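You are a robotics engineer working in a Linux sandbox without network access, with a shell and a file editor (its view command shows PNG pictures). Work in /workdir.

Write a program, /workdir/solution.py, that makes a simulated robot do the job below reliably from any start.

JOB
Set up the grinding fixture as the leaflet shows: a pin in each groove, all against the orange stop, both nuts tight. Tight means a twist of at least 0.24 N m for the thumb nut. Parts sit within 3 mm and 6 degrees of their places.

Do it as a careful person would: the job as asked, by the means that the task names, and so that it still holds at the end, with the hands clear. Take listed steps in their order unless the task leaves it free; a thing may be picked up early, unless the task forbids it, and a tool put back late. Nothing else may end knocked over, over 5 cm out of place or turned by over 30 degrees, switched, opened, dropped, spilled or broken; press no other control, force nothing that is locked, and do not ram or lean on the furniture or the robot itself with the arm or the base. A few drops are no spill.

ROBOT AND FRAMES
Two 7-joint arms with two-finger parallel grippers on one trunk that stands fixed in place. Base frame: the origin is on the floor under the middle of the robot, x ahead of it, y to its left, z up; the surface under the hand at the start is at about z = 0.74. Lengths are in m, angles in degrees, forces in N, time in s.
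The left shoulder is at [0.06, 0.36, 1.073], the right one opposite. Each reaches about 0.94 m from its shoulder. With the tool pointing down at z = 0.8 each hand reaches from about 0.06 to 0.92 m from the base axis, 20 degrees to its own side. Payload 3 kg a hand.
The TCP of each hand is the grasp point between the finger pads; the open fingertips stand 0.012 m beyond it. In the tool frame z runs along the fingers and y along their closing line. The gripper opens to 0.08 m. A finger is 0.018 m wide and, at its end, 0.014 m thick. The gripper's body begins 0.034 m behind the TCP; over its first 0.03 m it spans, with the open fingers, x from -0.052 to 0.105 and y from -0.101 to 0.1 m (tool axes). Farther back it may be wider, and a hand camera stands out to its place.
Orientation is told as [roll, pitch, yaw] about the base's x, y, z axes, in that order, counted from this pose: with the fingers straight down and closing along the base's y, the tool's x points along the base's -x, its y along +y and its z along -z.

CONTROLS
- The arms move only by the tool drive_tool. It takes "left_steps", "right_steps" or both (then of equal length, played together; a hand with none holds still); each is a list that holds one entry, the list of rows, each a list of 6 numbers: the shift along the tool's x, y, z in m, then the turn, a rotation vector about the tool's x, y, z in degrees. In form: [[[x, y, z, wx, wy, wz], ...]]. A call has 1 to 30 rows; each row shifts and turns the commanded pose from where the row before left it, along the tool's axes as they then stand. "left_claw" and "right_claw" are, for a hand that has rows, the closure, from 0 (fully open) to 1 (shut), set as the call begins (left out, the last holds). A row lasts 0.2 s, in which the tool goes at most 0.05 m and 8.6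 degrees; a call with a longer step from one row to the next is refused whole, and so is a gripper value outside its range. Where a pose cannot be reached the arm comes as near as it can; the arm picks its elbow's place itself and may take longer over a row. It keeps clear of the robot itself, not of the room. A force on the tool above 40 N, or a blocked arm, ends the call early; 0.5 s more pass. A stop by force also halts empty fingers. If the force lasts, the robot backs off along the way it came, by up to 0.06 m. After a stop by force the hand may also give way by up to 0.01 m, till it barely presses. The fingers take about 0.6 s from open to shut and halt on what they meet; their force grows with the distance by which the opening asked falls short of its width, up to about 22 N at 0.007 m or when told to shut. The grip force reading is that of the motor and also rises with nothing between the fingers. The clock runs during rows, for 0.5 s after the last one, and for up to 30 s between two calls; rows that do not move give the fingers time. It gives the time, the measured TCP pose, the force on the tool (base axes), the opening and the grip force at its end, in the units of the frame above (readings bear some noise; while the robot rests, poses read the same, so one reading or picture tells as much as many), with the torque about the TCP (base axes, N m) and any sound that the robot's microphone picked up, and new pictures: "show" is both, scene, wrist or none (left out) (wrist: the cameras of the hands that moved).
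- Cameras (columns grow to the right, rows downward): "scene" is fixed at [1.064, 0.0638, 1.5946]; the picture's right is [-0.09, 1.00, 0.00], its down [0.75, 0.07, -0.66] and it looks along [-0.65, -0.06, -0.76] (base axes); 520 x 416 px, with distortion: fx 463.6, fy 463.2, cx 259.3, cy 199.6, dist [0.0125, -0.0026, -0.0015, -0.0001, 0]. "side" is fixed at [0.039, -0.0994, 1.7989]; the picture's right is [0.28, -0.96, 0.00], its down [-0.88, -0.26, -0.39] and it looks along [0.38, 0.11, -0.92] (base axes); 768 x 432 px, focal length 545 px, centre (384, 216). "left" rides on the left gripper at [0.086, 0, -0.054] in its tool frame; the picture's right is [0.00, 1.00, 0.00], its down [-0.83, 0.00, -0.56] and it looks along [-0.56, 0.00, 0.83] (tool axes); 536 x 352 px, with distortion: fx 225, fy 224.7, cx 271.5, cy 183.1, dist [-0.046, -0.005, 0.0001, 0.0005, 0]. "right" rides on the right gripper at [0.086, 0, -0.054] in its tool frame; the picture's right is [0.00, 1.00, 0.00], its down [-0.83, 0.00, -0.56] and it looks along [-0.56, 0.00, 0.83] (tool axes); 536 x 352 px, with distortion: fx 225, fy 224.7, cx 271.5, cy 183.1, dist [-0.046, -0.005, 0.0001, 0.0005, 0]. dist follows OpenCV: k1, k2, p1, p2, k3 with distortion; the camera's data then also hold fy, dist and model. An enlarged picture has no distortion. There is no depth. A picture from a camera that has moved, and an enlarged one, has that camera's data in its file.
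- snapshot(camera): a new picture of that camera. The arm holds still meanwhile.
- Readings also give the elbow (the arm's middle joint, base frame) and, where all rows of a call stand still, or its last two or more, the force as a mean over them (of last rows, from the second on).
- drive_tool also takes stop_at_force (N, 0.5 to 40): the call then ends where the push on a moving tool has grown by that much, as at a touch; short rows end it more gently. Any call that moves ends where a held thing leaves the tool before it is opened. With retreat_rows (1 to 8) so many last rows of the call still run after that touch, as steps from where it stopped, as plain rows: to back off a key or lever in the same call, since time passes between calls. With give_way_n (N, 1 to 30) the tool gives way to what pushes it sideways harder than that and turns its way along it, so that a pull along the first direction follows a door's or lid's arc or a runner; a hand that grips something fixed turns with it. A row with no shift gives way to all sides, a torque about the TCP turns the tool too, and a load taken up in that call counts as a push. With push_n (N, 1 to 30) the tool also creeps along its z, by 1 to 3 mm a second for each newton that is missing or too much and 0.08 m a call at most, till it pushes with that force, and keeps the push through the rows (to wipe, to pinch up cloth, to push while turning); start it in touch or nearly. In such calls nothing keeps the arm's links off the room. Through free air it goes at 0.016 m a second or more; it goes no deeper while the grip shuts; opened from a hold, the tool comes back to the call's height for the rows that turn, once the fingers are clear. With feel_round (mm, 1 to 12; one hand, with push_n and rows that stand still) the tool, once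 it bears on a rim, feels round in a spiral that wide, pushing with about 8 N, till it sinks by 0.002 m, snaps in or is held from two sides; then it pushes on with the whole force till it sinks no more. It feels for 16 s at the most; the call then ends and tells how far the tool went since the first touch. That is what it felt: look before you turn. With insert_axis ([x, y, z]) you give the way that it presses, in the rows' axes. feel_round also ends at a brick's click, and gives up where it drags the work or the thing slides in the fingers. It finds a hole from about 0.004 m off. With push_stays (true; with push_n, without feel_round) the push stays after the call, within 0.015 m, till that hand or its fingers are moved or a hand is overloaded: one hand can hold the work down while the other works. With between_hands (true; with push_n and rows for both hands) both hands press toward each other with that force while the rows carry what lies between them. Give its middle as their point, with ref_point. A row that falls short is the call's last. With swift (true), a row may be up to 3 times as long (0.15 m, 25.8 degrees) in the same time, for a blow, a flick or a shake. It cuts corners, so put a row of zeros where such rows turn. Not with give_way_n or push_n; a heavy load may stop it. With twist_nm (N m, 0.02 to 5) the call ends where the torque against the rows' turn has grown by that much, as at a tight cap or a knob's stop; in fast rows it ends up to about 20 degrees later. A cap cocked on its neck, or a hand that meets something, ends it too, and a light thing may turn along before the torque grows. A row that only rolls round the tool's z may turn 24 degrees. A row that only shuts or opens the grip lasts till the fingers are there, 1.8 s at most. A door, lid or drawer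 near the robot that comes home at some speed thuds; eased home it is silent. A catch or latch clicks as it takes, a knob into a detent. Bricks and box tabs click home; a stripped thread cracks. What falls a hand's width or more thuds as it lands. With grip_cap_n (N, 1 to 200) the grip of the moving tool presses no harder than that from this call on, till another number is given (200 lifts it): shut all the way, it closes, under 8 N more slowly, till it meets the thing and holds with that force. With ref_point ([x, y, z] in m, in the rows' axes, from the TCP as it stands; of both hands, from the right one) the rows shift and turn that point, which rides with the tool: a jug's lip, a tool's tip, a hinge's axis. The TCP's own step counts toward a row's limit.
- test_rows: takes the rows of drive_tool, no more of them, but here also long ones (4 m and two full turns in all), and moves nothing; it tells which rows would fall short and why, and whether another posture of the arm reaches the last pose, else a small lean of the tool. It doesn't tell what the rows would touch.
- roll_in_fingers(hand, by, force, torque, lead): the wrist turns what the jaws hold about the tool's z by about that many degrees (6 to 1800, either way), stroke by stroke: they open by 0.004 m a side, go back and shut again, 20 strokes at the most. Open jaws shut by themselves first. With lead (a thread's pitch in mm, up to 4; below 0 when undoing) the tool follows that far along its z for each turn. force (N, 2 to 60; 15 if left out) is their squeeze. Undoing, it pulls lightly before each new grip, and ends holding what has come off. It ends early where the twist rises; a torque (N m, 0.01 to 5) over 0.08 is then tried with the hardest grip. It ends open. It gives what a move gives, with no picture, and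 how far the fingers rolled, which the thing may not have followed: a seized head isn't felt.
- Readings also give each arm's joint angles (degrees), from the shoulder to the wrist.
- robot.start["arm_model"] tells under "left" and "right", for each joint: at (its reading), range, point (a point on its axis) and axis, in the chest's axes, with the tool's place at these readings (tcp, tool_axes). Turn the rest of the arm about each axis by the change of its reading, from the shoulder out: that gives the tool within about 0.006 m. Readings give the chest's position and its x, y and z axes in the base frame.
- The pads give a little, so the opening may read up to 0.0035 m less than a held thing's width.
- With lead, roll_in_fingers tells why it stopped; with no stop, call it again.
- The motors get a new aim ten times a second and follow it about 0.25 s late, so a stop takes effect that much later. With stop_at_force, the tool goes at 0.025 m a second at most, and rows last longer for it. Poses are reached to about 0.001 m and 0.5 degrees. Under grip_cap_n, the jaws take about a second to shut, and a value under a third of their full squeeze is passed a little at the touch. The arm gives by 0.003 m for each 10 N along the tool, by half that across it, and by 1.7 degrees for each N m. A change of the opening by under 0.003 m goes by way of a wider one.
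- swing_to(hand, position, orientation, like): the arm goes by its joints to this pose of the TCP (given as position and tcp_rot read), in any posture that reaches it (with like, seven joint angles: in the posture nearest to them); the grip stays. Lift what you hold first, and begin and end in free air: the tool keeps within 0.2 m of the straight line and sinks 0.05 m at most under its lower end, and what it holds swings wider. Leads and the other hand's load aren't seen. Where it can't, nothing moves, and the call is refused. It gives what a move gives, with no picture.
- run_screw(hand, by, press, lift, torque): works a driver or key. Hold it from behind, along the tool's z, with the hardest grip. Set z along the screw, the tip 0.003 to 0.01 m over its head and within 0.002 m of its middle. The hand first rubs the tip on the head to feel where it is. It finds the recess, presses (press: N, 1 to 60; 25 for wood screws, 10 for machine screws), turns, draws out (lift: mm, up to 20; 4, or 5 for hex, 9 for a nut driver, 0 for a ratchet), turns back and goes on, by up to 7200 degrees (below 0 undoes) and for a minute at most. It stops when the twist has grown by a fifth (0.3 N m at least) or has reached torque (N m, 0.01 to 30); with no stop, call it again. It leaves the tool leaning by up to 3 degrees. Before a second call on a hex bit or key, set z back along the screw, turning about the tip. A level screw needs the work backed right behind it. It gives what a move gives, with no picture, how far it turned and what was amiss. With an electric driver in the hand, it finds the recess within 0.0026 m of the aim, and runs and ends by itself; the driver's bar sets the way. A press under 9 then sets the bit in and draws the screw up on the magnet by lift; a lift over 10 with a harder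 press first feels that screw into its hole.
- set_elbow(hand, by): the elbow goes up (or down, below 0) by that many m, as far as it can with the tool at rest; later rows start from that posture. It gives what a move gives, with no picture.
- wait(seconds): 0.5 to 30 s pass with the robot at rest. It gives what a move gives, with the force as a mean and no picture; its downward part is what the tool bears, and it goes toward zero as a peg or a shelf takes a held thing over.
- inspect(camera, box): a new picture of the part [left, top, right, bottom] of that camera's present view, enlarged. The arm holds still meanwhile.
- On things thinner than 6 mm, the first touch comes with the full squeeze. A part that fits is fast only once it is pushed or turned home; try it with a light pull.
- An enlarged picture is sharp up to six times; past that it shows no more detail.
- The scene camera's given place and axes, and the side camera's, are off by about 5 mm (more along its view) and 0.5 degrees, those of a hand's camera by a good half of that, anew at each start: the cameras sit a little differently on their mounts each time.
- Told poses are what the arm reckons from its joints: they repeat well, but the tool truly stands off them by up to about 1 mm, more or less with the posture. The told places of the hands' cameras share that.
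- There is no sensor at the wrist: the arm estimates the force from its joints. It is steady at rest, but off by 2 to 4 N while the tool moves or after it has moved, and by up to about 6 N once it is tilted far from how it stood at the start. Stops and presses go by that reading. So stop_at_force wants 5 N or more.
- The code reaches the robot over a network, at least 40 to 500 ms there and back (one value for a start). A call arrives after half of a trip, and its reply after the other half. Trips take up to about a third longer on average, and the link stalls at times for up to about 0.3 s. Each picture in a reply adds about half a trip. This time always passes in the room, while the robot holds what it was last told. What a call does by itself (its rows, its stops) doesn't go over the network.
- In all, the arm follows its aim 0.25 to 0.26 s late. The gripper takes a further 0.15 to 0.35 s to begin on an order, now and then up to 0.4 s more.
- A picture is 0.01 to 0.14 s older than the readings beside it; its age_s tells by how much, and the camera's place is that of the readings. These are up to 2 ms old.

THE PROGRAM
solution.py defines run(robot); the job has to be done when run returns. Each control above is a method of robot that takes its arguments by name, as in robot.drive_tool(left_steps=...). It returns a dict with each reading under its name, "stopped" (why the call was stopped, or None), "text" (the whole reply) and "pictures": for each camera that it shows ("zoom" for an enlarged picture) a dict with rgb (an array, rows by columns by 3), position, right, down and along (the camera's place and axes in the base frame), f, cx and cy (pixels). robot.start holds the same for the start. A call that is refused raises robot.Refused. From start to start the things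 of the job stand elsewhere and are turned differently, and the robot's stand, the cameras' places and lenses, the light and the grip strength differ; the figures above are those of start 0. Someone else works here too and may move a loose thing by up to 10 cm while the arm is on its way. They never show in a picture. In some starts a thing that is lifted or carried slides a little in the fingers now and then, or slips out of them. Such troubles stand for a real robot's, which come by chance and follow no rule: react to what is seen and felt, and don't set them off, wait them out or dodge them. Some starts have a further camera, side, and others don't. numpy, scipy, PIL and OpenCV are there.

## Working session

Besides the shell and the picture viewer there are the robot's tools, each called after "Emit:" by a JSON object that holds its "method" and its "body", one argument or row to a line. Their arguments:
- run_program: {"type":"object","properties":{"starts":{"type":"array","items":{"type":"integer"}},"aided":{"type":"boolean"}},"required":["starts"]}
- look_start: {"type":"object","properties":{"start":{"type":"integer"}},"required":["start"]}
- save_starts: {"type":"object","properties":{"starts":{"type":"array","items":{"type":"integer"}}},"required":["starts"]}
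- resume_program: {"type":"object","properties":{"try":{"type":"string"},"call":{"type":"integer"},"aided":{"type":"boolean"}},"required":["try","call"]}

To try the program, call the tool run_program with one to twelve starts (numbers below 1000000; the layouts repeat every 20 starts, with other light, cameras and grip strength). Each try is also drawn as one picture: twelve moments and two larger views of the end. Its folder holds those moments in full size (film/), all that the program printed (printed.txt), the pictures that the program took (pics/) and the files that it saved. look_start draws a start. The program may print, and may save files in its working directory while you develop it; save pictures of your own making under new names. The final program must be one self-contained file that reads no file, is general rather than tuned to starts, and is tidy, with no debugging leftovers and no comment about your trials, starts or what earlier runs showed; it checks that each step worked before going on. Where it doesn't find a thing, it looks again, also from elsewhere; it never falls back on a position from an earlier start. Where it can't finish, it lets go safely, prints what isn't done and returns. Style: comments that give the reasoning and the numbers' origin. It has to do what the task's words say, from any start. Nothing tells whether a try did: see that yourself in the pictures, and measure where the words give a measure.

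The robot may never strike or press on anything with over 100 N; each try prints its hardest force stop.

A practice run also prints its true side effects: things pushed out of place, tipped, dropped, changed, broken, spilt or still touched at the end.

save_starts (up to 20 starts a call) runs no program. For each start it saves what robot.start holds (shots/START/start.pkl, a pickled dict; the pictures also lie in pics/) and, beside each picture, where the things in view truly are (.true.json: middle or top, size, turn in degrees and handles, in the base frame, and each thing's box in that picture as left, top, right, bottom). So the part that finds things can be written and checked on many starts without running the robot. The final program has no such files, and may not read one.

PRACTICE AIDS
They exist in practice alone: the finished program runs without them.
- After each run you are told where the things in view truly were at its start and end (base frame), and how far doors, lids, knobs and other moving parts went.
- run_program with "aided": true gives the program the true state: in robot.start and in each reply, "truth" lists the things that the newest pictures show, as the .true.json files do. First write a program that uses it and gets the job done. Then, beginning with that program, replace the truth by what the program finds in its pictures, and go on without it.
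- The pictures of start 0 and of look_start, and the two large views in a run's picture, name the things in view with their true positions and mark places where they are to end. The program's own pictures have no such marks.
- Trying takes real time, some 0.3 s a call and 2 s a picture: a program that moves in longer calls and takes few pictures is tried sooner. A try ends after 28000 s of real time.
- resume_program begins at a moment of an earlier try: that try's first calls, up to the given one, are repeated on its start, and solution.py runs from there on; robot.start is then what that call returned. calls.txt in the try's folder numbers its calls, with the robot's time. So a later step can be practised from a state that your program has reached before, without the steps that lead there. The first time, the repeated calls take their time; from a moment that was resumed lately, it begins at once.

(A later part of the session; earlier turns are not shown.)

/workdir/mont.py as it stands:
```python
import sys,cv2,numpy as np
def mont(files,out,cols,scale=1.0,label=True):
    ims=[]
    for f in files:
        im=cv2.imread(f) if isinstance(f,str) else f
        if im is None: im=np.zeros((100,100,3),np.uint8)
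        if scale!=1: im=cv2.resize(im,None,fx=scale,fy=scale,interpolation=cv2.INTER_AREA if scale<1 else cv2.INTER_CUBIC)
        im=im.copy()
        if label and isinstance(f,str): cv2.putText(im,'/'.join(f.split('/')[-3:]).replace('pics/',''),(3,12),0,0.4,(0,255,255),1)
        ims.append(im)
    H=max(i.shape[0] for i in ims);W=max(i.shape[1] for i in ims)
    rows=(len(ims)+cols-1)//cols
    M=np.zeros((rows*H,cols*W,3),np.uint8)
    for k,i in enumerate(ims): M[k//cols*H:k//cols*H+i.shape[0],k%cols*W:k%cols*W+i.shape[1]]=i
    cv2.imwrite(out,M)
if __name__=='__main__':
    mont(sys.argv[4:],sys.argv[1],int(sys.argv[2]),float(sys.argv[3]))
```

```bash
cd /workdir && cat src/g_place.py src/h_seek.py src/z_dev.py
```

```text
# ---------------------------------------------------------------------------------------------
# What is known of the table, and moving and looking over it
# ---------------------------------------------------------------------------------------------

CLEAR_HEIGHT = PLATE_TOP + STUD_TOP + 0.016      # what is higher than this passes over the fixture
CARRY_HEIGHT = 0.022     # a load goes low, for a short fall; yet it is out of the fingers before it would drag
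SEEN = 0.3               # a part that is there shows over 0.4 of its edges, bare table under 0.2
TABLE_AREA = (0.2, 1.05), (-0.65, 0.65)          # as far as the arms reach
COUNTS = {BRASS: 1, STOP: 1, VEE: 2, NUT: 2, COLLAR: 2, DOWEL: 4}      # the leaflet's list, large things first


def displacement(shape, first, second):
    """How far any corner of the thing moves from the first pose to the second."""
    return np.linalg.norm(corners(moved(first, shape.boxes)) - corners(moved(second, shape.boxes)), axis=1).max()


def over(tool, height=CLEAR_HEIGHT):
    """The pose straight above this one in which the empty hand passes over the fixture."""
    return raised(tool, max(0.05, max(height, CLEAR_HEIGHT) - corners(hand_boxes(tool, 0.04)[:6])[:, 2].min()))


class Workplace:
    def __init__(self, robot):
        self.robot = robot
        self.hands = self.right, self.left = Hand(robot, "right"), Hand(robot, "left")
        self.fixed = {}                  # the poses of plate, leaflet, rack and holder
        self.parts, self.clutter, self.surveys = [], [], 0
        self.table, self.walls = None, []                # the lines of the table's outline; boxes past its ends

    def known(self, without=None):
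        return [each for shape, pose in self.fixed.items() for each in moved(pose, shape.boxes)] \
            + [each for part in self.parts if part is not without for each in part.boxes]

    def obstacles(self, without=None):
        return self.known(without) + self.clutter + self.walls

    def blockers(self, without=None):
        """What may hide a part; a little smaller, so as not to swallow the edges that touch it."""
        return [(middle, half - 0.001) for middle, half in self.known(without)]

    def inland(self, points):
        """How far inside the table's edge each point is."""
        return -(points[..., :2] @ self.table[:, :2].T + self.table[:, 2]).max(-1)

    def other(self, hand):
        return self.left if hand is self.right else self.right

    # -- moving ---------------------------------------------------------------------------------

    def route(self, hand, goal, step, obstacles):
        """Poses that take hand and load over all things to above the goal.

        Of a fan of curves, the one is taken that is short, low and within the arm's reach.
        """
        relief = Relief(obstacles, 0.008)
        load = moved(hand.held, hand.part.shape.boxes) if hand.part else []
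        line = np.array([hand.pose] + hand.between(hand.pose, goal, count=80))
        hull = surface(finger_boxes(hand.opening if load else FULL_OPENING) + HAND_BODY + load)
        points = hull @ line[:, :3, :3].transpose(0, 2, 1) + line[:, None, :3, 3]
        options = []
        for swerve in itertools.product(np.arange(-4, 5) * 0.05, repeat=2):
            bend = np.outer(np.sin(np.linspace(0, np.pi, len(line))), (*swerve, 0))
            lift = relief.lift(points + bend[:, None]) + CARRY_HEIGHT
            if not load:
                lift = np.maximum(np.maximum(lift, CLEAR_HEIGHT - points[..., 2].min(1)), 0)
            path = line[:, :3, 3] + bend + np.outer(lift, UP)
            path[:, 2] = np.minimum(np.maximum.accumulate(path[:, 2]), np.maximum.accumulate(path[::-1, 2])[::-1])
            strides = np.linalg.norm(np.diff(path, axis=0), axis=1)
            toll = 1 + (path[1:, 2] - path[:, 2].min()) / 0.04 + 20 * (self.inland(path[1:]) < 0.03) if load else 1
            options.append((((strides + 0.001) * toll).sum(), strides.sum(), path))
        for _, length, path in sorted(options, key=lambda option: option[0]):
            stride = int(np.clip(80 * step / (length + 1e-6), 1, 8))
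            poses = line.copy()
            poses[:, :3, 3] = path
            poses[:, 2, 3] = maximum_filter1d(path[:, 2], 2 * stride + 1)
            poses = [*poses[:-1:stride], poses[-1]]
            if all(0.215 < hand.wrist(pose)[0] < 0.718 for pose in poses[2:-2]):
                return poses
        raise Trouble("there is no free way for the %s hand" % hand.side)

    def travel(self, hand, goal, opening=None, alone=True):
        """Up, across and down to the goal.  The other arm is sent out of the way first."""
        other = self.other(hand)
        if alone:
            self.park(other)
        hand.raise_elbow()
        # With a load the arm feels its way, since a load that has slid might catch on something.
        care = {"step": 0.02, "stop_at_force": 15} if hand.part else {"step": 0.045}
        poses = self.route(hand, goal, care["step"], self.obstacles())
        stopped = opening is not None and hand.miss(poses[0]) > 0.005 and hand.move(poses.pop(0))
        stopped = stopped or hand.move(*poses, goal, opening=opening, **care)
        if not stopped and hand.miss(goal) > 0.003:
            stopped = hand.move(goal)
        if stopped or hand.miss(goal) > 0.004:
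            raise Trouble("the %s hand did not get there (%s)" % (hand.side, stopped or "out of reach"))

    def park(self, hand):
        if hand.miss(hand.rest) > 0.01:
            self.travel(hand, hand.rest, alone=False)
            hand.straighten()

    # -- looking --------------------------------------------------------------------------------

    def survey(self):
        """Pictures of the whole table from 0.36 m above it, which is over the leaflet's top.

        Each survey looks from other places than the one before.
        """
        views, aside = [], (0, 0.05, -0.05)[self.surveys % 3]
        self.surveys += 1
        for hand, y in ((self.left, 0.3), (self.right, -0.3), (self.right, 0.0)):
            for x, lean in ((0.44, 20), (0.62, 0)):
                tool, eye = tool_pose((0, 0, 0), 0, lean), np.array([x + aside, y + aside, 1.10])
                self.travel(hand, shift(*eye - (tool @ hand.mount)[:3, 3]) @ tool, FULL_OPENING)
                views += hand.look()
        keep('survey', views)  # DEV
        return views

    def calibrate(self, hand):
        """Learn where the camera sits on the hand; returns the plate's pose as this arm reckons it."""
        views, plates, rough = [], [], self.fixed[PLATE]
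        for x, y, z, yaw, lean in ((-0.04, 0, 0.144, 0, 0), (-0.10, -0.08, 0.174, 0, -20), (0, -0.03, 0.164, 90, 0),
                                   (-0.07, 0.04, 0.164, 90, 25), (-0.02, -0.04, 0.174, 170, 0)):
            tool = tool_pose(rough[:3, 3] + (x, -hand.sign * y, z), -hand.sign * yaw, lean)
            while hand.strain(tool) > 2 and tool[0, 3] > 0.3:
                tool = shift(*0.01 * unit(hand.shoulder - tool[:3, 3]) * [1, 1, 0]) @ tool
            self.travel(hand, tool)
            view = hand.look(corners(moved(rough, [box(PLATE_X, PLATE_Y, (0, 0))])))
            plate, _ = search_pose(view, PLATE, rough, (0.014, 0.014, 0.008, 0, 0, 3), pitch=0.002)
            plate, share = fit_pose([view], PLATE, plate, (0.004, 0.004, 0.004, 1, 1, 1),
                                    windows=(2, 1.5, 1, 0.7, 0.5, 0.4, 0.4))
            keep('cal', [view], PLATE, plate, share=share)  # DEV
            if share > 0.65:
                views.append(view)
                plates.append(plate)
        if len(views) < 3:
            raise Trouble("the %s camera does not see the plate well" % hand.side)
        hand.mount, plate, residual = solve_mount(views, plates, hand.mount, rough)
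        dev('CAL', hand.side, len(views), residual * 1e3, plate[:3, 3] * 1e3, rotation_vector(plate))  # DEV
        return flat(*plate[:3, 3], heading(plate))

    def spot(self, views, shape, count):
        """Poses of up to so many things of this shape that stand on the table and are not known yet."""
        chart, found = Chart(views, *TABLE_AREA, 0.0015 if shape.round else 0.003), []
        for colour, x, y, yaw in chart.find(LOOKS[shape], count + 3, self.known(), 0.3):
            pose, edges = flat(x, y, TABLE, yaw), []
            near = sorted(views, key=lambda v: -len(v.edges(shape, pose, ())[0]) / v.pixel_size(pose[:3, 3]))[:2]
            if not shape.round:
                pose, _ = search_pose(near[0], shape, pose, (0.018, 0.018, 0, 0, 0, 5), pitch=0.002)
            for view in reversed(near):  # other things of that size and colour do not have these edges
                pose, score = search_pose(view, shape, pose, (0.002, 0.002, 0, 0, 0, 0 if shape.round else 1))
                edges.append(score)
            dev('EDGES', shape.name, colour, edges, pose[:2, 3] * 1e3, heading(pose))  # DEV
            found.append((colour ** 2 * max(edges), pose))
        poses = []
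        for score, pose in sorted(found, key=lambda each: -each[0]):
            if score > 0.15 and all(clearance(moved(pose, shape.boxes), moved(each, shape.boxes)) > -0.003 for each in poses):
                poses.append(pose)
        return poses[:count]

    def find_everything(self):
        views = self.survey()
        self.fixed, self.parts = {}, []
        chart = Chart(views, *TABLE_AREA, 0.003)
        for shape, height, least in ((PLATE, PLATE_TOP, 0.45), (LEAFLET, TABLE, 0.7)):
            for _, x, y, yaw in chart.find(LOOKS[shape], 1, self.known(), least):
                self.fixed[shape] = flat(x, y, height, yaw)
        if PLATE not in self.fixed:
            raise Trouble("the plate is not in sight")
        plates = [self.calibrate(hand) for hand in self.hands]
        self.fixed[PLATE] = flat(*plates[0][:2, 3], PLATE_TOP, heading(plates[0]))
        for hand, plate in zip(self.hands, plates):
            hand.frame = self.fixed[PLATE] @ inverse(plate) @ hand.frame
        for _, x, y, yaw in chart.find(LOOKS[LEAFLET], 1, least=0.7):      # again, now that the cameras are known
            self.fixed[LEAFLET] = flat(x, y, TABLE, yaw)
        for again in (False, True):
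            views = self.survey() if again else views
            for shape, count in {RACK: 1, HOLDER: 1, **COUNTS}.items():
                count -= sum(part.shape is shape for part in self.parts) + (shape in self.fixed)
                for pose in self.spot(views, shape, count) if count else ():
                    if shape in COUNTS:
                        self.parts.append(Part(shape, pose))
                    else:
                        self.fixed[shape] = pose
                    if shape is RACK:
                        self.parts += [Part(PIN, pose @ shift(0, y, RACK_BED)) for y in RACK_PLACES]
            if len(self.parts) == sum(COUNTS.values()) + len(RACK_PLACES):
                break
        if RACK not in self.fixed:
            raise Trouble("the pin rack is not in sight")
        self.map_clutter(Chart(views, *TABLE_AREA, 0.003))

    def map_clutter(self, chart):
        outline_points, self.clutter = chart.table_and_clutter(self.known())
        self.table = ConvexHull(outline_points).equations
        # What lies beyond the table's ends is not surveyed, so it is taken as solid.
        ends = min(outline_points[:, 1].min(), -0.51) - 0.03, max(outline_points[:, 1].max(), 0.51) + 0.03
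        self.walls = [box((0, 1.2), (y, 1.3 * y), (TABLE, TABLE + 0.9)) for y in ends]
        dev('CLUTTER', outline_points.min(0), outline_points.max(0), [(np.round(m[:2, 3] * 100).astype(int).tolist(), np.round(h * 200).astype(int).tolist()) for m, h in self.clutter])  # DEV

    def look_round(self, target, radius, count):
        """Pictures of a ball round the target from as many different sides as the nearer arm reaches."""
        options, obstacles = [], self.obstacles()
        distance = max(0.19, 2.1 * radius)       # the picture spans 26 degrees above and below its middle
        for hand, yaw, lean in itertools.product(self.hands, range(0, 360, 30), (0, 20)):
            tool = tool_pose((0, 0, 0), yaw, lean)
            camera = tool @ hand.mount
            sight = camera[:3, :3] @ unit(np.array([0, -0.23, 1]))
            tool = shift(*target - distance * sight - camera[:3, 3]) @ tool
            if hand.strain(tool) < 1 and clearance(hand_boxes(tool, FULL_OPENING), obstacles) > 0.02 \
                    and not hidden(target - distance * sight, target, moved(self.fixed.get(LEAFLET, shift(x=9)), LEAFLET.boxes)):
                options.append((hand, tool, sight))
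        if not options:
            return []
        hand = max(self.hands, key=lambda each: sum(option[0] is each for option in options)
                   * (1 + each.sign * target[1] / 0.2))
        options = [option[1:] for option in options if option[0] is hand]
        chosen = [min(options, key=lambda option: option[1][2] + option[0][0, 3] / 10)]      # the steepest first
        while len(chosen) < count:
            chosen.append(min(options, key=lambda option: max(option[1] @ sight for _, sight in chosen)))
        views = []
        for tool, _ in sorted(chosen, key=lambda option: hand.yaw(option[0])):
            self.travel(hand, tool, FULL_OPENING)
            views.append(hand.look(target + radius * np.vstack([np.eye(3), -np.eye(3)]) @ (tool @ hand.mount)[:3, :3].T))
        return views

    def carry_along(self, shape, pose, parts):
        """Note a new pose of the plate or the rack, and of the parts on it."""
        for part in parts:
            part.pose = pose @ inverse(self.fixed[shape]) @ part.pose
        self.fixed[shape] = pose

    def measure_rack(self):
        """Measure the rack and its pins from near by; the ends of the pins are not in line."""
        rough = self.fixed[RACK]
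        pins = [part for part in self.parts if part.shape is PIN and not part.placed
                and clearance(part.boxes, moved(rough, RACK.boxes)) < 0]
        if not pins:
            return
        hand = self.left if rough[1, 3] > 0 else self.right
        self.travel(hand, flat(*rough[:3, 3], wrap(heading(rough), 180)) @ tool_pose((-0.03, 0, 0.15), 0), FULL_OPENING)
        view = hand.look_at(RACK, rough, 0.025)
        rack, _ = search_pose(view, RACK, rough, (0.02, 0.02, 0, 0, 0, 8), pitch=0.002)
        rack, share = fit_pose([view], RACK, rack, (0.003, 0.003, 0.0005, 0, 0, 2), windows=(1.5, 1, 0.6, 0.4, 0.3, 0.25))
        keep('rack', [view], RACK, rack, share=share)  # DEV
        dev('RACK', share, delta(rough, rack))  # DEV
        if share < SEEN:
            views = self.survey()
            self.carry_along(RACK, shift(x=9) @ rough, pins)         # so that it does not hide itself
            self.carry_along(RACK, (self.spot(views, RACK, 1) + [rough])[0], pins)
            raise Trouble("the rack is not where it was")
        self.carry_along(RACK, rack, pins)
        for part in pins:
            pose, _ = search_pose(view, PIN, part.pose, (0.006, 0, 0, 0, 0, 0), pitch=0.0005)
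            part.pose, share = fit_pose([view], PIN, pose, (0.001, 0.0003, 0, 0, 0, 0))
            dev('PIN', share, delta(pose, part.pose))  # DEV

    def measure_fixture(self):
        """After a mishap: the plate is not fastened, and a falling part may have knocked others out."""
        old, placed = self.fixed[PLATE], [part for part in self.parts if part.placed]
        views = self.look_round(old[:3, 3], 0.105, 3)
        if not views:
            raise Trouble("no camera gets a look at the plate")
        covers = [(middle, half - 0.001) for part in placed for middle, half in part.boxes]
        starts = [old] + [search_pose(view, PLATE, old, (0.036, 0.036, 0, 0, 0, 10), covers, 0.003)[0] for view in views]
        fits = [fit_pose(views, PLATE, start, (0.003, 0.003, 0, 0, 0, 2), moved(start @ inverse(old), covers),
                         windows=(2.5, 1.5, 1, 0.7, 0.5, 0.4, 0.4)) for start in starts]
        plate, share = max(fits, key=lambda fit: fit[1])
        keep('plate', views, PLATE, plate, share=share)  # DEV
        dev('PLATE', share, delta(old, plate))  # DEV
        if share < SEEN:
            raise Trouble("the plate is not where it was")
        if displacement(PLATE, old, plate) > 0.0008:            # less than that is this measurement's own error
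            self.carry_along(PLATE, plate, placed)
        for part in placed:
            others = self.blockers(part)
            shown, whole = (sum(len(view.edges(part.shape, part.pose, boxes)[0]) for view in views) for boxes in (others, ()))
            share = fit_pose(views, part.shape, part.pose, (0.001, 0.001, 0.0005, 0, 0, 0.5), others)[1]
            dev('AUDIT', part.shape.name, shown / max(whole, 1), share)  # DEV
            if shown > 0.5 * whole and share < SEEN:
                part.lose(part.pose)


# ---------------------------------------------------------------------------------------------
# Finding a part again, however and wherever it lies
# ---------------------------------------------------------------------------------------------

COLOURS = {DOWEL: GREY, COLLAR: GREY, PIN: GREY, VEE: BLACK, NUT: BLACK, BRASS: YELLOW, STOP: ORANGE}


def resting(shape, relief, spots, yaw):
    """The poses in which the shape comes to rest over the spots, borne at two points of its length."""
    along = np.linspace(-0.45, 0.45, 2 * int(shape.size[0] / 0.014 + 1)) * shape.size[0]
    forward = flat(0, 0, 0, yaw)[:3, 0]
    back, front = np.split(relief.under(spots[:, None] + along[:, None] * forward[:2]), 2, axis=1)
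    behind, ahead = np.split(along, 2)
    slopes = ((front[:, None] - back[:, :, None]) / (ahead - behind[:, None]))
    middles = (back[:, :, None] - slopes * behind[:, None]).reshape(len(spots), -1)
    pitch = -np.arctan(slopes.reshape(len(spots), -1)[np.arange(len(spots)), middles.argmax(1)])
    poses = np.tile(np.eye(4), (len(spots), 1, 1))
    poses[:, :3, :3] = Rotation.from_euler("ZY", np.c_[np.full(len(spots), np.radians(yaw)), pitch]).as_matrix()
    poses[:, :3, 3] = np.c_[spots, middles.max(1)]
    if shape.kind is PIN:                # a pin sinks 4 mm into the grooves and into the rack's notches
        sunk = poses[poses[:, 2, 3] > TABLE + 0.02]
        poses = np.vstack([poses, shift(z=-0.004) @ sunk])
    return poses


def each_apply(poses, points):
    return points @ poses[:, :3, :3].transpose(0, 2, 1) + poses[:, None, :3, 3]


def unexplained(view, things, blockers, pitch, target):
    """The view's colour steps without the edges of the things that are known to be there."""
    blur = max(1, round(0.5 * pitch / view.pixel_size(target)))
    mask = np.ones(view.rgb.shape[:2], np.float32)
    for shape, pose in things:
        _, pixels, normals = view.edges(shape, pose, blockers)
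        ends = pixels[:, None] + normals[:, None, ::-1] * [[1, -1], [-1, 1]] * 0.001 / view.pixel_size(target)
        cv2.polylines(mask, list(np.rint(ends).astype(np.int32)), False, 0.02, 2 * blur + 1)
    return view.slopes(blur) * mask[..., None]


def candidates(views, kind, target, radius, things, blockers):
    """(shape, pose) for the best resting poses near the target, by colour and edges in all views."""
    pitch = 0.002 if kind.round else 0.003
    relief = Relief([each for shape, pose in things for each in moved(pose, shape.boxes)], 0)
    spots = np.stack(np.meshgrid(*[np.arange(-radius, radius, pitch)] * 2), -1).reshape(-1, 2)
    spots = spots[np.linalg.norm(spots, axis=1) < radius] + target[:2]
    slopes = [unexplained(view, things, blockers, pitch, target) for view in views]
    found = []
    for shape in LIES[kind]:
        length, _, height = shape.size
        core = np.outer(np.linspace(-0.4, 0.4, 6), (length, 0, 0)) + (0, 0, 0.7 * height)
        for yaw in (0,) if shape.round else np.arange(0, 360 if shape.kind is NUT else 180, np.degrees(2 * pitch / length)):
            poses = resting(shape, relief, spots, yaw)
            for_colour = each_apply(poses, core)
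            colour = np.mean([sample(colour_classes(view), view.project(for_colour))[..., COLOURS[kind]].mean(1)
                              for view in views], 0)
            poses, colour = poses[colour > 0.4], colour[colour > 0.4]
            if len(poses) == 0:
                continue
            scores, typical = [], flat(*target, yaw)
            for view, steps in zip(views, slopes):
                own, directions = shape.seen_from(apply(inverse(typical), view.camera[:3, 3]))
                own, directions = (each[::1 + len(each) // 80] for each in (own, directions))
                along = unit(view.project(apply(typical, own + 1e-4 * directions)) - view.project(apply(typical, own)))
                scores.append(edge_score(view, steps, view.project(each_apply(poses, own)), along[:, ::-1] * (-1, 1)))
            scores = np.mean(scores, 0) * np.sqrt(colour)
            found += [(scores[k], shape, poses[k]) for k in np.argsort(-scores)[:300 if shape.round else 10]]
    best = []
    for _, shape, pose in sorted(found, key=lambda each: -each[0]):
        rivals = [other for other_shape, other in best if other_shape is shape]
        if len(rivals) < 6 and all(displacement(shape, pose, other) > 0.008 for other in rivals):
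            best.append((shape, pose))
    return best


def recognise(views, kind, target, radius, things, blockers, seats):
    """(score, shape, pose) of what looks most like the part near the target, best first.

    seats are poses in which the part is in its place or partly so.  An edge that shows speaks for a
    pose, and one that is missing against it.
    """
    slopes = [unexplained(view, things, blockers, 0.001, target) for view in views]
    seats = [(kind, seat) for seat in seats if np.linalg.norm(seat[:2, 3] - target[:2]) < radius]
    found = []
    for shape, pose in candidates(views, kind, target, radius, things, blockers) + seats:
        roll = 0 if shape.walls and not shape.round else 5
        pose, _ = fit_pose(views, shape, pose, (0.003, 0.003, 0.002, roll, 3, 0 if shape.round else 4), blockers,
                           windows=(3, 2, 1.5, 1, 0.7, 0.5, 0.5))
        seen = [view.edges(shape, pose, blockers)[1:] for view in views]
        count = sum(len(pixels) for pixels, _ in seen)
        total = sum(len(pixels) * edge_score(view, steps, pixels[None], normals)[0]
                    for view, steps, (pixels, normals) in zip(views, slopes, seen) if len(pixels))
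        found.append((total - 0.3 * (count + 30), total / (count + 30), shape, pose))
    return [each[1:] for each in sorted(found, key=lambda each: -each[0])]


def seek(place, part, seats=()):
    """Look for a part round where it was last seen, and then wherever a survey shows something new."""
    kind = part.shape.kind
    things = list(place.fixed.items()) + [(each.shape, each.pose) for each in place.parts if each.boxes]

    def look(target, radius):
        views = place.look_round(target, radius + 0.45 * kind.size.max(), 3)
        found = recognise(views, kind, target, radius, things, place.blockers(), seats) if views else []
        keep('seek', views, kind, found[0][2] if found else None, share=found[0][0] if found else 0, lie=LIES[kind].index(found[0][1]) if found else 0, target=target, radius=radius, seats=seats, things=[(s.name, s.upright, p) for s, p in things])  # DEV
        dev('SEEK', kind.name, target * 1e3, radius, *[(round(float(s), 2), LIES[kind].index(k), fmt(np.round(p[:3, 3] * 1e3))) for s, k, p in found[:3]])  # DEV
        return found

    def found_near(spot):
        """A wide look gives suspects, and a close look at each decides."""
        tried = []
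        for score, shape, pose in look(np.r_[spot[:2], TABLE + 0.02], 0.115):
            middle = apply(pose, (0, 0, shape.size[2] / 2))
            if score < 0.18 or len(tried) == 3 or any(np.linalg.norm(middle - each) < 0.02 for each in tried):
                continue
            tried.append(middle)
            for score, shape, pose in look(middle, 0.02 if kind.round else 0.04)[:1]:
                if score > 0.35:
                    on_table = abs(pose[2, 3] - TABLE) < 0.003 and pose[2, 2] > 0.997
                    part.shape, part.pose = shape, flat(*pose[:2, 3], TABLE, heading(pose)) if on_table else pose
                    place.clutter = [each for each in place.clutter if clearance([each], part.boxes) > 0.002]
                    return True
        return False

    if found_near(part.last_seen):
        return
    place.map_clutter(Chart(place.survey(), *TABLE_AREA, 0.003))
    new = [middle[:3, 3] for middle, half in place.clutter if half[:2].max() < 0.5 * kind.size.max() + 0.02]
    new += [place.fixed[shape][:3, 3] for shape in (PLATE, RACK)]
    if not any(found_near(spot) for spot in sorted(new, key=lambda spot: np.linalg.norm(spot - part.last_seen))[:6]):
        raise Trouble("the %s is nowhere to be seen" % kind.name)


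# DEV-ONLY
import pickle, time, traceback
DEV_LOG, DEV_VIEWS = [], []
def fmt(v): return np.array2string(np.asarray(v, float), precision=2, suppress_small=True, max_line_width=300)
def dev(*a): DEV_LOG.append(' '.join(fmt(x) if isinstance(x, np.ndarray) else ('%.3f' % x if isinstance(x, float) else str(x)) for x in a))
DEV_CALLS = [0]
def trace(hand, options):
    r = hand.reading; s = hand.side
    dev('   #%d' % DEV_CALLS[0], 't%.0f' % r['time_s'], s[0], np.array(r[s + '_position']) * 1e3, r[s + '_tcp_rot'], 'F', r[s + '_contact_force'], 'w', r[s + '_grip_width'], 'J', np.round(r[s + '_joint angles']).astype(int).tolist(), 'E', np.round(np.array(r[s + '_elbow']) * 100).astype(int).tolist(), options, (r['stopped'] or '').replace('the commanded pose now lies on the row', '').replace("'s line, as far along as the tool got", ''), r.get('sound') or r.get('sounds') or '')
def delta(a, b):
    d = inverse(a) @ b
    return fmt(d[:3, 3] * 1e3) + fmt(rotation_vector(d))
def keep(tag, views, shape=None, pose=None, **more):
    for v in views:
        DEV_VIEWS.append(dict(tag=tag, png=cv2.imencode('.png', v.rgb.astype(np.uint8))[1], f=v.focal, cx=v.centre[0], cy=v.centre[1], side=v.hand.side, tool=v.tool, opening=v.opening, mount=v.hand.mount, plate=None, told=v.told, shape=shape and shape.name, pose=pose, call=DEV_CALLS[0], **more))
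class Counting:
    def __init__(s, robot): s.robot = robot; s.start = robot.start; s.Refused = robot.Refused
    def __getattr__(s, k):
        def f(**kw):
            DEV_CALLS[0] += 1
            r = getattr(s.robot, k)(**kw)
            for line in r['text'].split('\n'):
                if any(w in line.lower() for w in ('sound', 'heard', 'rolled', 'felt', 'short', 'slip')): dev('      TEXT', line[:300])
            return r
        return f
real_run = run
def run(robot):
    t0 = time.time()
    try: real_run(Counting(robot))
    except Exception: dev(traceback.format_exc()); print(traceback.format_exc()[-600:])
    finally:
        dev('real time', time.time() - t0, 'cpu', time.process_time())
        open('dev.txt', 'w').write('\n'.join(DEV_LOG) + '\n'); pickle.dump(DEV_VIEWS, open('views.pkl', 'wb'))
```

```bash
cd /workdir && cat src/d_find.py off.py x_keys.py x_tip.py; ls; ls runs | tail -30
```

```text
# ---------------------------------------------------------------------------------------------
# Finding things by their colour and outline, on maps seen from above
# ---------------------------------------------------------------------------------------------

def ramp(value, low, high):
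    return np.clip((value - low) / (high - low), 0, 1)


def colour_classes(view):
    """For each pixel, from 0 to 1: bare table, grey, black, orange, yellow.

    Colours are ratios of the channels, taken against the green of the table in the same picture,
    so that neither the light nor the camera's cast matters and shadows stay table.
    """
    if view.classes is None:
        red, green, blue = np.log(cv2.GaussianBlur(view.rgb, (0, 0), 0.7) + 5).transpose(2, 0, 1)
        tints = np.stack([green - (red + blue) / 2, red - blue, (red + green + blue) / 3], -1)
        mat = (tints[..., 0] > 0.12) & (abs(tints[..., 1]) < 0.45)
        table = np.median(tints[mat], 0) if mat.mean() > 0.01 else np.array([0.18, 0.0, 4.7])
        greener, warmer, lighter = (tints - table).transpose(2, 0, 1)
        coloured = ramp(warmer, 0.3, 0.7)
        grey = ramp(-greener / table[0], 0.25, 0.7) * (1 - coloured)
        yellow = coloured * ramp(greener, -0.12, -0.02)
        view.classes = np.stack([1 - grey - coloured, grey, grey * ramp(-lighter, 0.15, 0.45),
                                 coloured - yellow, yellow], -1).astype(np.float32)
    return view.classes


BARE, GREY, BLACK, ORANGE, YELLOW = range(5)


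class Chart:
    """A grid over a part of the table, on which the views are laid together at any height."""

    def __init__(self, views, x, y, cell=0.0015):
        self.views, self.cell = views, cell
        self.xy = np.stack(np.meshgrid(np.arange(*x, cell), np.arange(*y, cell), indexing="ij"), -1)

    def layers(self, height):
        """The colour classes at this height as a mean over the views, and how bare the barest view is.

        A thing's top is the same in all views while its sides differ, so tops stand out in the mean.
        """
        points = np.dstack([self.xy, np.full(self.xy.shape[:2], TABLE + height)])
        total, weights = np.zeros(points.shape[:2] + (5,), np.float32), np.zeros(points.shape[:2], np.float32)
        barest = np.zeros_like(weights)
        for view in self.views:
            local = apply(inverse(view.camera), points)
            pixels = view.project(points)
            # The fingers begin 13 degrees below the camera's axis.
            shown = view.inside(pixels) & (local[..., 2] > 0.02) & (local[..., 1] < 0.23 * local[..., 2])
            classes = sample(colour_classes(view), pixels)
            weight = (shown * (np.linalg.norm(local, axis=2) / 0.3) ** -8).astype(np.float32)
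            total += classes * weight[..., None]
            weights += weight
            barest = np.maximum(barest, classes[..., BARE] * shown)
        return total / (weights[..., None] + 1e-12), barest, weights > 0

    def stencil(self, test, radius, yaw):
        """A filter that averages over the points (x, y of the turned thing) that pass the test."""
        span = np.arange(-int(radius / self.cell) - 1, int(radius / self.cell) + 2) * self.cell
        x, y = np.meshgrid(span, span, indexing="ij")
        cos, sin = np.cos(np.radians(yaw)), np.sin(np.radians(yaw))
        mask = test(x * cos + y * sin, y * cos - x * sin).astype(np.float32)
        return mask / mask.sum()

    def within(self, boxes, margin=0.0):
        """The cells under the boxes."""
        mask = np.zeros(self.xy.shape[:2], np.uint8)
        for middle, half in boxes:
            hull = (corners([(middle, half + margin)])[:, :2] - self.xy[0, 0]) / self.cell
            cv2.fillConvexPoly(mask, cv2.convexHull(np.rint(hull[:, ::-1]).astype(np.int32)), 1)
        return mask > 0

    def find(self, look, count, known=(), least=0.3):
        """Up to count (score, x, y, yaw) that match a look, best first, clear of the known boxes."""
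        classes, barest, _ = self.layers(look.height)
        classes[self.within(known, 0.002), GREY:] = 0
        classes[..., BARE] = (classes[..., BARE] + barest) / 2
        best, yaws = np.zeros(barest.shape), np.zeros(barest.shape)
        for yaw in look.yaws:
            score = np.prod([cv2.filter2D(np.ascontiguousarray(classes[..., kind]), -1,
                                          self.stencil(test, look.radius, yaw), borderType=cv2.BORDER_CONSTANT)
                             for kind, test in look.zones], 0)
            yaws[score > best] = yaw
            best = np.maximum(best, score)
        found = []
        while len(found) < count and best.max() > least:
            cell = np.unravel_index(best.argmax(), best.shape)
            found.append((best[cell], *self.xy[cell], yaws[cell]))
            span = np.array(look.size) / 2 + 0.006
            best[self.within(moved(flat(*self.xy[cell], 0, yaws[cell]), [(np.eye(4), np.r_[span, 0])]))] = 0
        return found

    def table_and_clutter(self, known):
        """The table's outline, and boxes round whatever else stands on it besides the known boxes.

        Where any view sees bare table through a point, nothing is there; that bounds the heights.
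        """
        _, barest, seen = self.layers(0.0)
        blob = np.ones((3, 3), np.uint8)
        bare = cv2.morphologyEx((barest > 0.7).astype(np.uint8), cv2.MORPH_OPEN, blob, iterations=3)
        _, labels, stats, _ = cv2.connectedComponentsWithStats(bare)
        hull = cv2.convexHull(cv2.findNonZero((labels == 1 + stats[1:, cv2.CC_STAT_AREA].argmax()).astype(np.uint8)))
        inner = cv2.erode(cv2.fillConvexPoly(np.zeros_like(bare), hull, 1), blob, iterations=3) > 0
        taken = inner & seen & (barest < 0.5) & ~self.within(known, 0.008)
        count, labels = cv2.connectedComponents(cv2.morphologyEx(taken.astype(np.uint8), cv2.MORPH_OPEN, blob))
        levels = np.arange(0.02, 0.11, 0.02)
        solid = np.cumprod([self.layers(level)[1] < 0.5 for level in levels], 0)
        clutter = []
        for cells in (labels == label for label in range(1, count)):
            height = 0.02 + 0.02 * sum(level[cells].mean() > 0.15 for level in solid)
            (x, y), (length, width), yaw = cv2.minAreaRect(self.xy[cells].astype(np.float32))
            clutter.append((flat(x, y, TABLE + height / 2, yaw), np.array([length, width, height]) / 2 + 0.002))
        return self.xy[hull[:, 0, 1], hull[:, 0, 0]].astype(np.float32), clutter


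def rectangle(x, y):
    return lambda u, v: (u >= x[0]) & (u <= x[1]) & (v >= y[0]) & (v <= y[1])


def frame(x, y, near, far):
    """The band from near to far outside a rectangle."""
    def test(u, v):
        outside = np.maximum(np.maximum(x[0] - u, u - x[1]), np.maximum(y[0] - v, v - y[1]))
        return (outside >= near) & (outside <= far)
    return test


def annulus(near, far):
    return lambda u, v: (np.hypot(u, v) >= near) & (np.hypot(u, v) <= far)


class Look:
    """How a thing looks from above: zones that should each show one colour class at its top's height."""

    def __init__(self, size, height, zones, yaws=(0,)):
        self.size, self.height, self.zones, self.yaws = size, height, zones, yaws
        self.radius = np.hypot(*size) / 2 + 0.025


def oblong_look(length, width, height, colour):
    x, y = (-length / 2, length / 2), (-width / 2, width / 2)
    return Look((length, width), height, [(colour, rectangle(x, y)), (BARE, frame(x, y, 0.003, 0.009))],
                range(0, 180, 4))


def round_look(shape, bore, rim, colour):
    radius = shape.size[0] / 2
    return Look(shape.size[:2], shape.size[2],
                [(colour, annulus(bore, rim)), (BARE, annulus(radius + 0.003, radius + 0.008))])


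LOOKS = {
    PLATE: Look((0.204, 0.200), 0.016, [(GREY, rectangle(PLATE_X, PLATE_Y)), (YELLOW, rectangle(LABEL_X, LABEL_Y)),
                                        (BARE, frame(PLATE_X, PLATE_Y, 0.004, 0.012))], range(0, 360, 4)),
    LEAFLET: Look((0.05, 0.42), 0.0, [(GREY, rectangle((0, 0.012), (-0.21, 0.21))),
                                      (BARE, lambda u, v: frame((0, 1), (-0.21, 0.21), 0.002, 0.012)(u, v) & (u < 0)),
                                      (BARE, lambda u, v: (abs(abs(v) - 0.225) < 0.01) & (abs(u - 0.006) < 0.006))],
                  range(-40, 41, 1)),
    RACK: Look((0.110, 0.174), 0.028, [(GREY, rectangle((-0.055, 0.055), (-0.087, 0.087))),
                                       (BARE, frame((-0.055, 0.055), (-0.087, 0.087), 0.003, 0.012))], range(0, 180, 3)),
    HOLDER: oblong_look(*HOLDER.size, GREY),
    VEE: oblong_look(*VEE.size, BLACK),
    BRASS: oblong_look(*BRASS.size, YELLOW),
    STOP: oblong_look(*STOP.size, ORANGE),
    NUT: round_look(NUT, 0.006, 0.016, BLACK),
    COLLAR: round_look(COLLAR, 0.006, 0.010, GREY),
    DOWEL: round_look(DOWEL, 0.0, 0.0035, GREY),
}
# offline helpers
import pickle,glob,numpy as np,cv2
src=''.join(open(f).read() for f in sorted(glob.glob('/workdir/src/[a-y]_*.py')))
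exec(compile(src,'solution','exec'))
from mont import mont
A=np.radians(34.17)
MOUNT0=np.eye(4); MOUNT0[:3,:3]=np.array([[0,1,0],[-np.cos(A),0,-np.sin(A)],[-np.sin(A),0,np.cos(A)]]).T; MOUNT0[:3,3]=[0.0864,0,-0.0538]
class FakeHand:
    def __init__(s,side): s.side=side; s.mount=MOUNT0.copy(); s.opening=0.08; s.frame=np.eye(4)
    told=property(lambda s:s.pose)
def old(n):
    d=pickle.load(open(f'/workdir/data/s{n}.pkl','rb')); H={k:FakeHand(k) for k in('left','right')}; V=[]
    for p in d['log']:
        h=H[p['side']]; h.pose=np.eye(4); h.pose[:3,:3]=p['R']; h.pose[:3,3]=p['p']; v=View(p,h); v.tag=p['tag']; V.append(v)
    return d,H,V
def draw(view,items,k=1,blockers=(),gain=1):
    im=cv2.resize(np.clip(view.rgb[...,::-1]*gain,0,255).astype(np.uint8),None,fx=k,fy=k,interpolation=cv2.INTER_CUBIC)
    for shape,pose in items:
        for u in view.edges(shape,pose,blockers)[1]:
            x,y=np.round((u+.5)*k-.5).astype(int); im[y,x]=(0,0,255)
            if k>1: im[y:y+2,x:x+2]=(0,0,255)
    return im
OLD=[0,3,6,7,9,11,12,13,15,17,18,25]
def old_cal(n):
    import os
    d,H,V=old(n); f=f'/workdir/data/cal{n}.pkl'
    if not os.path.exists(f):
        out={}
        for side in('right','left'):
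            vs=[v for v in V if v.tag=='cal' and v.hand.side==side]; plate=flat(*d['C'][:2],PLATE_TOP)
            P=[fit_pose([v],PLATE,search_pose(v,PLATE,plate,[.014,.014,.008,0,0,2],pitch=.002),[.004,.004,.004,1,1,1],windows=(2,1.5,1,.7,.5,.4,.4))[0] for v in vs]
            out[side]=solve_mount(vs,P,H[side].mount,plate)[:2]
        pickle.dump(out,open(f,'wb'))
    for side,(m,p) in pickle.load(open(f,'rb')).items(): H[side].mount=m; H[side].plate=p
    return d,H,V
NAMES={'steel dowel':DOWEL,'orange end stop':STOP,'pin blank':PIN,'grooved vee bar':VEE,'spacer collar':COLLAR,'brass clamp bar':BRASS}
np.set_printoptions(precision=2,suppress=True,linewidth=200)
SH={s.name:s for s in(PLATE,DOWEL,VEE,STOP,PIN,BRASS,COLLAR,NUT,RACK,HOLDER)}
def load(run,tags=None,shape=None):
    import os
    f=glob.glob(f'/workdir/runs/{run}*/views.pkl')[0] if not os.path.exists(str(run)) else run; out=[]
    for d in pickle.load(open(f,'rb')):
        if tags and d['tag'] not in tags or shape and d['shape'] not in shape: continue
        h=FakeHand(d['side']); h.pose=d['tool']; h.opening=d['opening']; h.mount=d['mount']; h.plate=d['plate']
        v=View(dict(rgb=cv2.imdecode(d['png'],1),f=d['f'],cx=d['cx'],cy=d['cy']),h); v.d=d; v.shape=SH.get(d['shape']); v.pose=d['pose']; v.run=f.split('/')[-2]; out.append(v)
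    return out
def show(vs,cols=3,scale=.85,items=None,gain=1):
    ims=[]
    for v in vs:
        im=draw(v,items(v) if items else ([(v.shape,v.pose)] if v.shape else []),gain=gain); cv2.putText(im,'%s #%d %s %.2f'%(v.run,v.d['call'],v.d['tag'],v.d.get('share',0)),(5,16),0,.5,(0,255,255),1); ims.append(im)
    mont(ims,'/workdir/view/a.png',cols,scale)
def things_of(v):
    out=[]
    for n,k,p in v.d['things']:
        S=SH.get(n,LEAFLET)
        out.append((LIES.get(S,[S])[k] if isinstance(k,int) else S if np.allclose(k,np.eye(4)) else S.tipped(turn(*rotation_vector(k))),p))
    return out
def seek_items(v): return [(LIES[v.shape][v.d['lie']],v.pose)] if v.pose is not None else []
LOG=[]
def dev(*a): LOG.append(a)
def keep(*a,**k): pass
def trace(*a): pass
def delta(a,b): return ''
def fmt(v): return ''
class FakeRobot:
    start=pickle.load(open('/workdir/shots/0/start.pkl','rb'))
def set_pose(h,pose,opening=0.08):
    h.reading=dict(h.reading); h.reading[h.side+'_position']=pose[:3,3].copy(); h.reading[h.side+'_tcp_rot']=Rotation.from_matrix((pose@DOWNWARD)[:3,:3]).as_euler('xyz',degrees=True); h.reading[h.side+'_grip_width']=opening
def survey_of(key):
    if isinstance(key,int):
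        d,H,V=old_cal(key); return [v for v in V if v.tag=='survey'],H['right'].plate
    V=load(key,['survey'])[:12]; L=load(key,['pick','check'])
    for v in V:
        same=[w for w in L if w.hand.side==v.hand.side]
        if same: v.hand.mount=same[0].hand.mount
    import re
    m=re.search(r'CAL right \S+ \S+ \[(.*?)\] \[(.*?)\]',open(glob.glob(f'/workdir/runs/{key}*/dev.txt')[0]).read()); p=list(map(float,m[1].split()))
    return V,flat(p[0]/1e3,p[1]/1e3,PLATE_TOP,float(m[2].split()[2]))
def job_of(key):
    V,plate=survey_of(key); j=Job(FakeRobot()); j.survey=lambda:V; j.calibrate=lambda h:flat(*plate[:2,3],PLATE_TOP,heading(plate)); j.find_everything(); return j
LAY={0:0,1:'014_start1',2:'020_start2',3:'020_start3',4:'010_start4',5:25,6:6,7:7,8:'020_start8',9:9,11:11,12:12,13:'020_start13',15:15,17:17,18:18,19:'020_start19'}
def lay_job(n):
    _,fixed,parts,clutter,table,walls=pickle.load(open(f'/workdir/data/lay{n}.pkl','rb')); j=Job(FakeRobot())
    j.fixed={SH.get(k,LEAFLET):p for k,p in fixed.items()}; j.parts=[Part(SH[k],p) for k,p in parts]; j.clutter,j.table,j.walls=clutter,table,walls; return j
KEYS={0: (0.446, 0.31, 1.061), 1: (0.458, 0.349, 0.984), 2: (0.452, 0.297, 1.02), 3: (0.48, 0.24, 1.078), 4: (0.445, 0.343, 1.054), 5: (0.529, 0.286, 1.056), 6: (0.54, 0.267, 1.026), 7: (0.461, 0.262, 1.061), 8: (0.519, 0.273, 1.014), 9: (0.477, 0.31, 0.995), 10: (0.584, 0.253, 1.077), 11: (0.588, 0.262, 0.981), 12: (0.529, 0.184, 1.016), 13: (0.591, 0.225, 1.052), 14: (0.541, 0.286, 1.027), 15: (0.415, 0.335, 0.989), 16: (0.572, 0.207, 1.061), 17: (0.437, 0.28, 1.062), 18: (0.496, 0.339, 1.004), 19: (0.493, 0.428, 1.029)}
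def layout_of(robot): return min(KEYS,key=lambda n:np.linalg.norm(np.array(KEYS[n])-robot.start["left_position"]))
normal_run = real_run
TESTS = {1: [(DOWEL, 1), (COLLAR, 1), (NUT, 2), (DOWEL, 1)], 2: [(VEE, 1), (STOP, 1)], 4: [(BRASS, 1), (VEE, 2)]}
def tip(job, part, lie):
    def quarter(want):
        shape, obstacles, options = part.shape, job.obstacles(part), []
        for rank, (grip, after, frame) in enumerate(quarter_turns(shape)):
            for hand in job.hands:
                cost, pose = easiest(hand, shape, likenesses(shape, part.pose), grip, obstacles)
                options.append((cost + rank / 10 + (0 if want(after, frame) else 99), Plan(cost, hand, grip, pose), after, frame))
        cost, plan, after, frame = min(options, key=lambda option: option[0])
        if cost > 50: job.shift_aside(part); return quarter(want)
        job.pick(part, plan); part.shape, plan.hand.held = after, plan.hand.held @ frame; job.put_down(plan.hand)
    kind = part.shape
    quarter(lambda a, f: True)
    if lie == 2:   # pretend that its top is its underside, so that turning it up turns it over
        part.shape = kind.tipped(turn(z=180) @ turn(*rotation_vector(part.shape.upright))); job.turn_over(part)
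    elif not kind.round:
        part.shape = kind.tipped(turn(z=90) @ turn(*rotation_vector(part.shape.upright))); part.pose = part.pose @ turn(z=-90); quarter(lambda a, f: True)
def real_run(robot):
    n = layout_of(robot)
    if n not in TESTS: return normal_run(robot)
    job = Job(robot); job.find_everything()
    for kind, lie in TESTS[n]:
        part = [p for p in job.parts if p.shape is kind][0]; job.parts.remove(part); job.parts.append(part)
        try:
            tip(job, part, lie); dev('TIPPED', kind.name, lie)
            part.lose(part.pose); seek(job, part); out = [LIES[kind].index(part.shape)]
            for k in range(5):
                if part.shape is kind: break
                job.turn_over(part)
            part.lose(part.pose); seek(job, part); print(kind.name, lie, 'seen as', out, 'turns', k, 'then', LIES[kind].index(part.shape))
        except Trouble as t:
            print(kind.name, lie, 'TROUBLE', t); dev('TROUBLE', t); job.withdraw()
    job.withdraw()
build.py
d1.pkl
data
edit.py
exp1.py
exp2.py
g1.py
g2.py
g3.py
geo.py
keep_g_job_v1.py
keep_v1.py
lg
lib0.py
mont.py
off.py
pics
runs
shots
solution.py
src
src_v2
start0
t1.py
t10.py
t11.py
t12.py
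t13.py
t14.py
t15.py
t16.py
t17.py
t18.py
t2.py
t3.py
t4.py
t5.py
t6.py
t7.py
t8.py
t9.py
view
x_e.py
x_keys.py
x_nut.py
x_q.py
x_tip.py
010_start3
010_start4
010_start5
010_start8
011_start4
012_start4
013_start0
014_start0
014_start1
015_start0
016_start1
017_start1
018_start1
019_start1
020_start0
020_start13
020_start19
020_start2
020_start3
020_start6
020_start8
021_start8
022_start1
022_start11
022_start13
022_start14
022_start2
022_start4
022_start6
022_start8
```

```bash
cd /workdir && grep -nE "CHECK|TROUBLE|GAP|STOP |PUSH|HELD pin" runs/022_start8/dev.txt | cut -c1-130 | head -70
```

```text
84:CHECK dowel 0.959 [0.25 0.05 0.17][ 0.06  0.14 -0.  ]
103:CHECK dowel 0.990 [ 0.33 -0.19  0.24][ 0.17  0.15 -0.  ]
123:CHECK dowel 0.898 [0.13 0.02 0.16][ 0.05  0.06 -0.  ]
143:CHECK dowel 0.980 [0.24 0.21 0.27][-0.19  0.14  0.  ]
162:CHECK vee bar 0.935 [-0.41 -0.64  0.01][ 0.09 -0.19 -0.17]
180:CHECK vee bar 0.954 [ 0.63 -0.13  0.05][ 0.05 -0.09  0.35]
198:CHECK stop 0.942 [-1.34  0.9   1.46][1.82 1.21 0.02]
199:TROUBLE the stop is not in its place
242:HELD pin 0.955 0.917 [-0.01 -0.02  0.03][ 0.    0.26 -0.03]
252:PUSH 22.680 [ 0.13  0.19 -0.7 ][-0.  0.  0.]
255:CHECK pin 0.519 [-0.03 -0.35 -0.06][ 0.02 -0.11 -0.48]
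266:HELD pin 0.857 0.686 [-0.05 -0.05  0.08][ 0.    0.43 -0.14]
276:PUSH 22.605 [-0.62  0.2   0.89][ 0. -0. -0.]
279:CHECK pin 0.860 [ 0.15 -0.15 -0.07][ 0.01 -0.08 -0.59]
291:HELD pin 0.857 0.745 [-0.02  0.01  0.04][-0.    0.21 -0.09]
301:PUSH 23.284 [ 0.17  0.39 -0.5 ][-0. -0.  0.]
304:CHECK pin 0.839 [ 0.11 -0.23 -0.09][ 0.01 -0.09 -0.66]
316:HELD pin 0.905 0.896 [-0.03  0.07  0.04][-0.    0.3   0.01]
326:PUSH 22.516 [ 0.42 -0.49 -0.2 ][ 0. -0. -0.]
329:CHECK pin 0.635 [ 0.06 -0.12 -0.06][ 0.01 -0.05 -0.13]
338:HELD pin 0.341 0.787 [-0.54  0.79 -7.67][0.02 6.48 0.55]
344:TROUBLE the pin did not go in as it was held
379:HELD pin 1.000 0.775 [-0.    0.04  0.06][-0.    0.43  0.01]
389:PUSH 22.470 [-1.1  -0.41 -0.89][0. 0. 0.]
392:CHECK pin 0.536 [-0.01  0.07 -0.04][-0.   -0.04 -0.09]
404:HELD pin 0.977 0.956 [-0.01 -0.03  0.03][ 0.    0.2  -0.04]
414:PUSH 21.791 [ 0.85 -0.09  0.1 ][ 0. -0. -0.]
417:CHECK pin 0.567 [-0.04  0.3  -0.07][-0.02 -0.06 -0.12]
426:STOP 0.901 [-0.62 -0.38 -0.66][ 0.66  0.17 -0.1 ]
427:GAP 0.487 1.697 [-1.04 -0.46 -0.38][ 0. -0. -0.]
428:GAP 0.533 0.680 [ 0.02 -0.28  0.17][ 0. -0. -0.]
429:GAP 0.583 0.772 [-0.03 -0.26  0.24][ 0. -0.  0.]
430:GAP 0.539 0.881 [-0.1  -0.18  0.26][ 0.  0. -0.]
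431:GAP 0.582 0.928 [-0.1  -0.15  0.21][ 0.  0. -0.]
432:GAP 0.597 -0.151 [ 1.01 -0.08  0.02][ 0.  0. -0.]
439:PUSH 1.697 [-0.47 -0.35  0.05][-0.   -0.1  -0.06]
442:CHECK pin 0.584 [0.06 0.03 0.01][-0.   -0.   -0.04]
449:PUSH 0.881 [0.55 0.27 0.13][ 0.2  -0.1  -0.04]
452:CHECK pin 0.528 [-0.09 -0.3  -0.09][ 0.02 -0.06 -0.37]
459:PUSH 0.928 [-0.37  0.05 -0.35][-0.   -0.1  -0.06]
462:CHECK pin 0.494 [ 0.04  0.21 -0.01][-0.01  0.01  0.03]
468:STOP 0.865 [-0.68 -0.31 -0.7 ][0.61 0.01 0.01]
469:GAP 0.537 0.799 [-0.12 -0.27  0.29][ 0. -0. -0.]
470:GAP 0.511 0.708 [-0.03 -0.19  0.15][ 0. -0. -0.]
471:GAP 0.603 0.857 [-0.18 -0.18  0.34][ 0.  0. -0.]
472:GAP 0.562 0.870 [-0.2  -0.18  0.32][ 0.  0. -0.]
473:GAP 0.552 0.910 [-0.25 -0.18  0.24][ 0.  0. -0.]
474:GAP 0.575 -0.332 [ 0.99 -0.06 -0.04][ 0.  0. -0.]
483:PUSH 0.857 [-0.12  0.13  0.23][-0.2  -0.1  -0.04]
486:CHECK pin 0.877 [ 0.08 -0.31 -0.07][ 0.02 -0.06 -0.76]
492:PUSH 0.870 [-0.37  0.77 -0.57][-0.   -0.1  -0.04]
495:CHECK pin 0.446 [-0.01 -0.11 -0.07][ 0.01 -0.04 -0.22]
503:PUSH 0.910 [ 0.17 -0.45  0.15][-0.1  -0.    0.04]
506:CHECK pin 0.468 [0.11 0.15 0.01][-0.01  0.02 -0.01]
513:STOP 0.862 [-0.66  0.72 -0.98][ 2.19 -0.29  0.18]
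514:GAP 0.565 0.763 [-0.06 -0.29  0.21][ 0. -0. -0.]
515:GAP 0.565 0.705 [-0.07 -0.23  0.07][ 0. -0. -0.]
516:GAP 0.628 0.701 [-0.14 -0.2   0.28][ 0. -0. -0.]
517:GAP 0.582 0.641 [-0.15 -0.04  0.3 ][ 0.  0. -0.]
518:GAP 0.571 0.572 [-0.16 -0.01  0.18][ 0.  0. -0.]
519:GAP 0.591 0.433 [-0.09  0.02  0.07][-0.  0. -0.]
524:TROUBLE the brass bar is not where it was
563:STOP 0.870 [-0.67  0.15 -1.19][ 1.45 -0.49  0.34]
564:GAP 0.469 1.153 [-0.13 -0.33  0.16][ 0. -0. -0.]
565:GAP 0.518 1.042 [-0.15 -0.24  0.16][ 0. -0. -0.]
566:GAP 0.619 0.965 [-0.21 -0.27  0.27][ 0. -0. -0.]
567:GAP 0.567 0.835 [-0.21 -0.19  0.28][0. 0. 0.]
568:GAP 0.577 0.726 [-0.24 -0.06  0.17][0. 0. 0.]
569:GAP 0.597 1.806 [-1.46  0.1  -0.38][-0.  0. -0.]
576:PUSH 1.153 [-0.31 -0.55 -0.65][ 0.2  -0.   -0.16]
```

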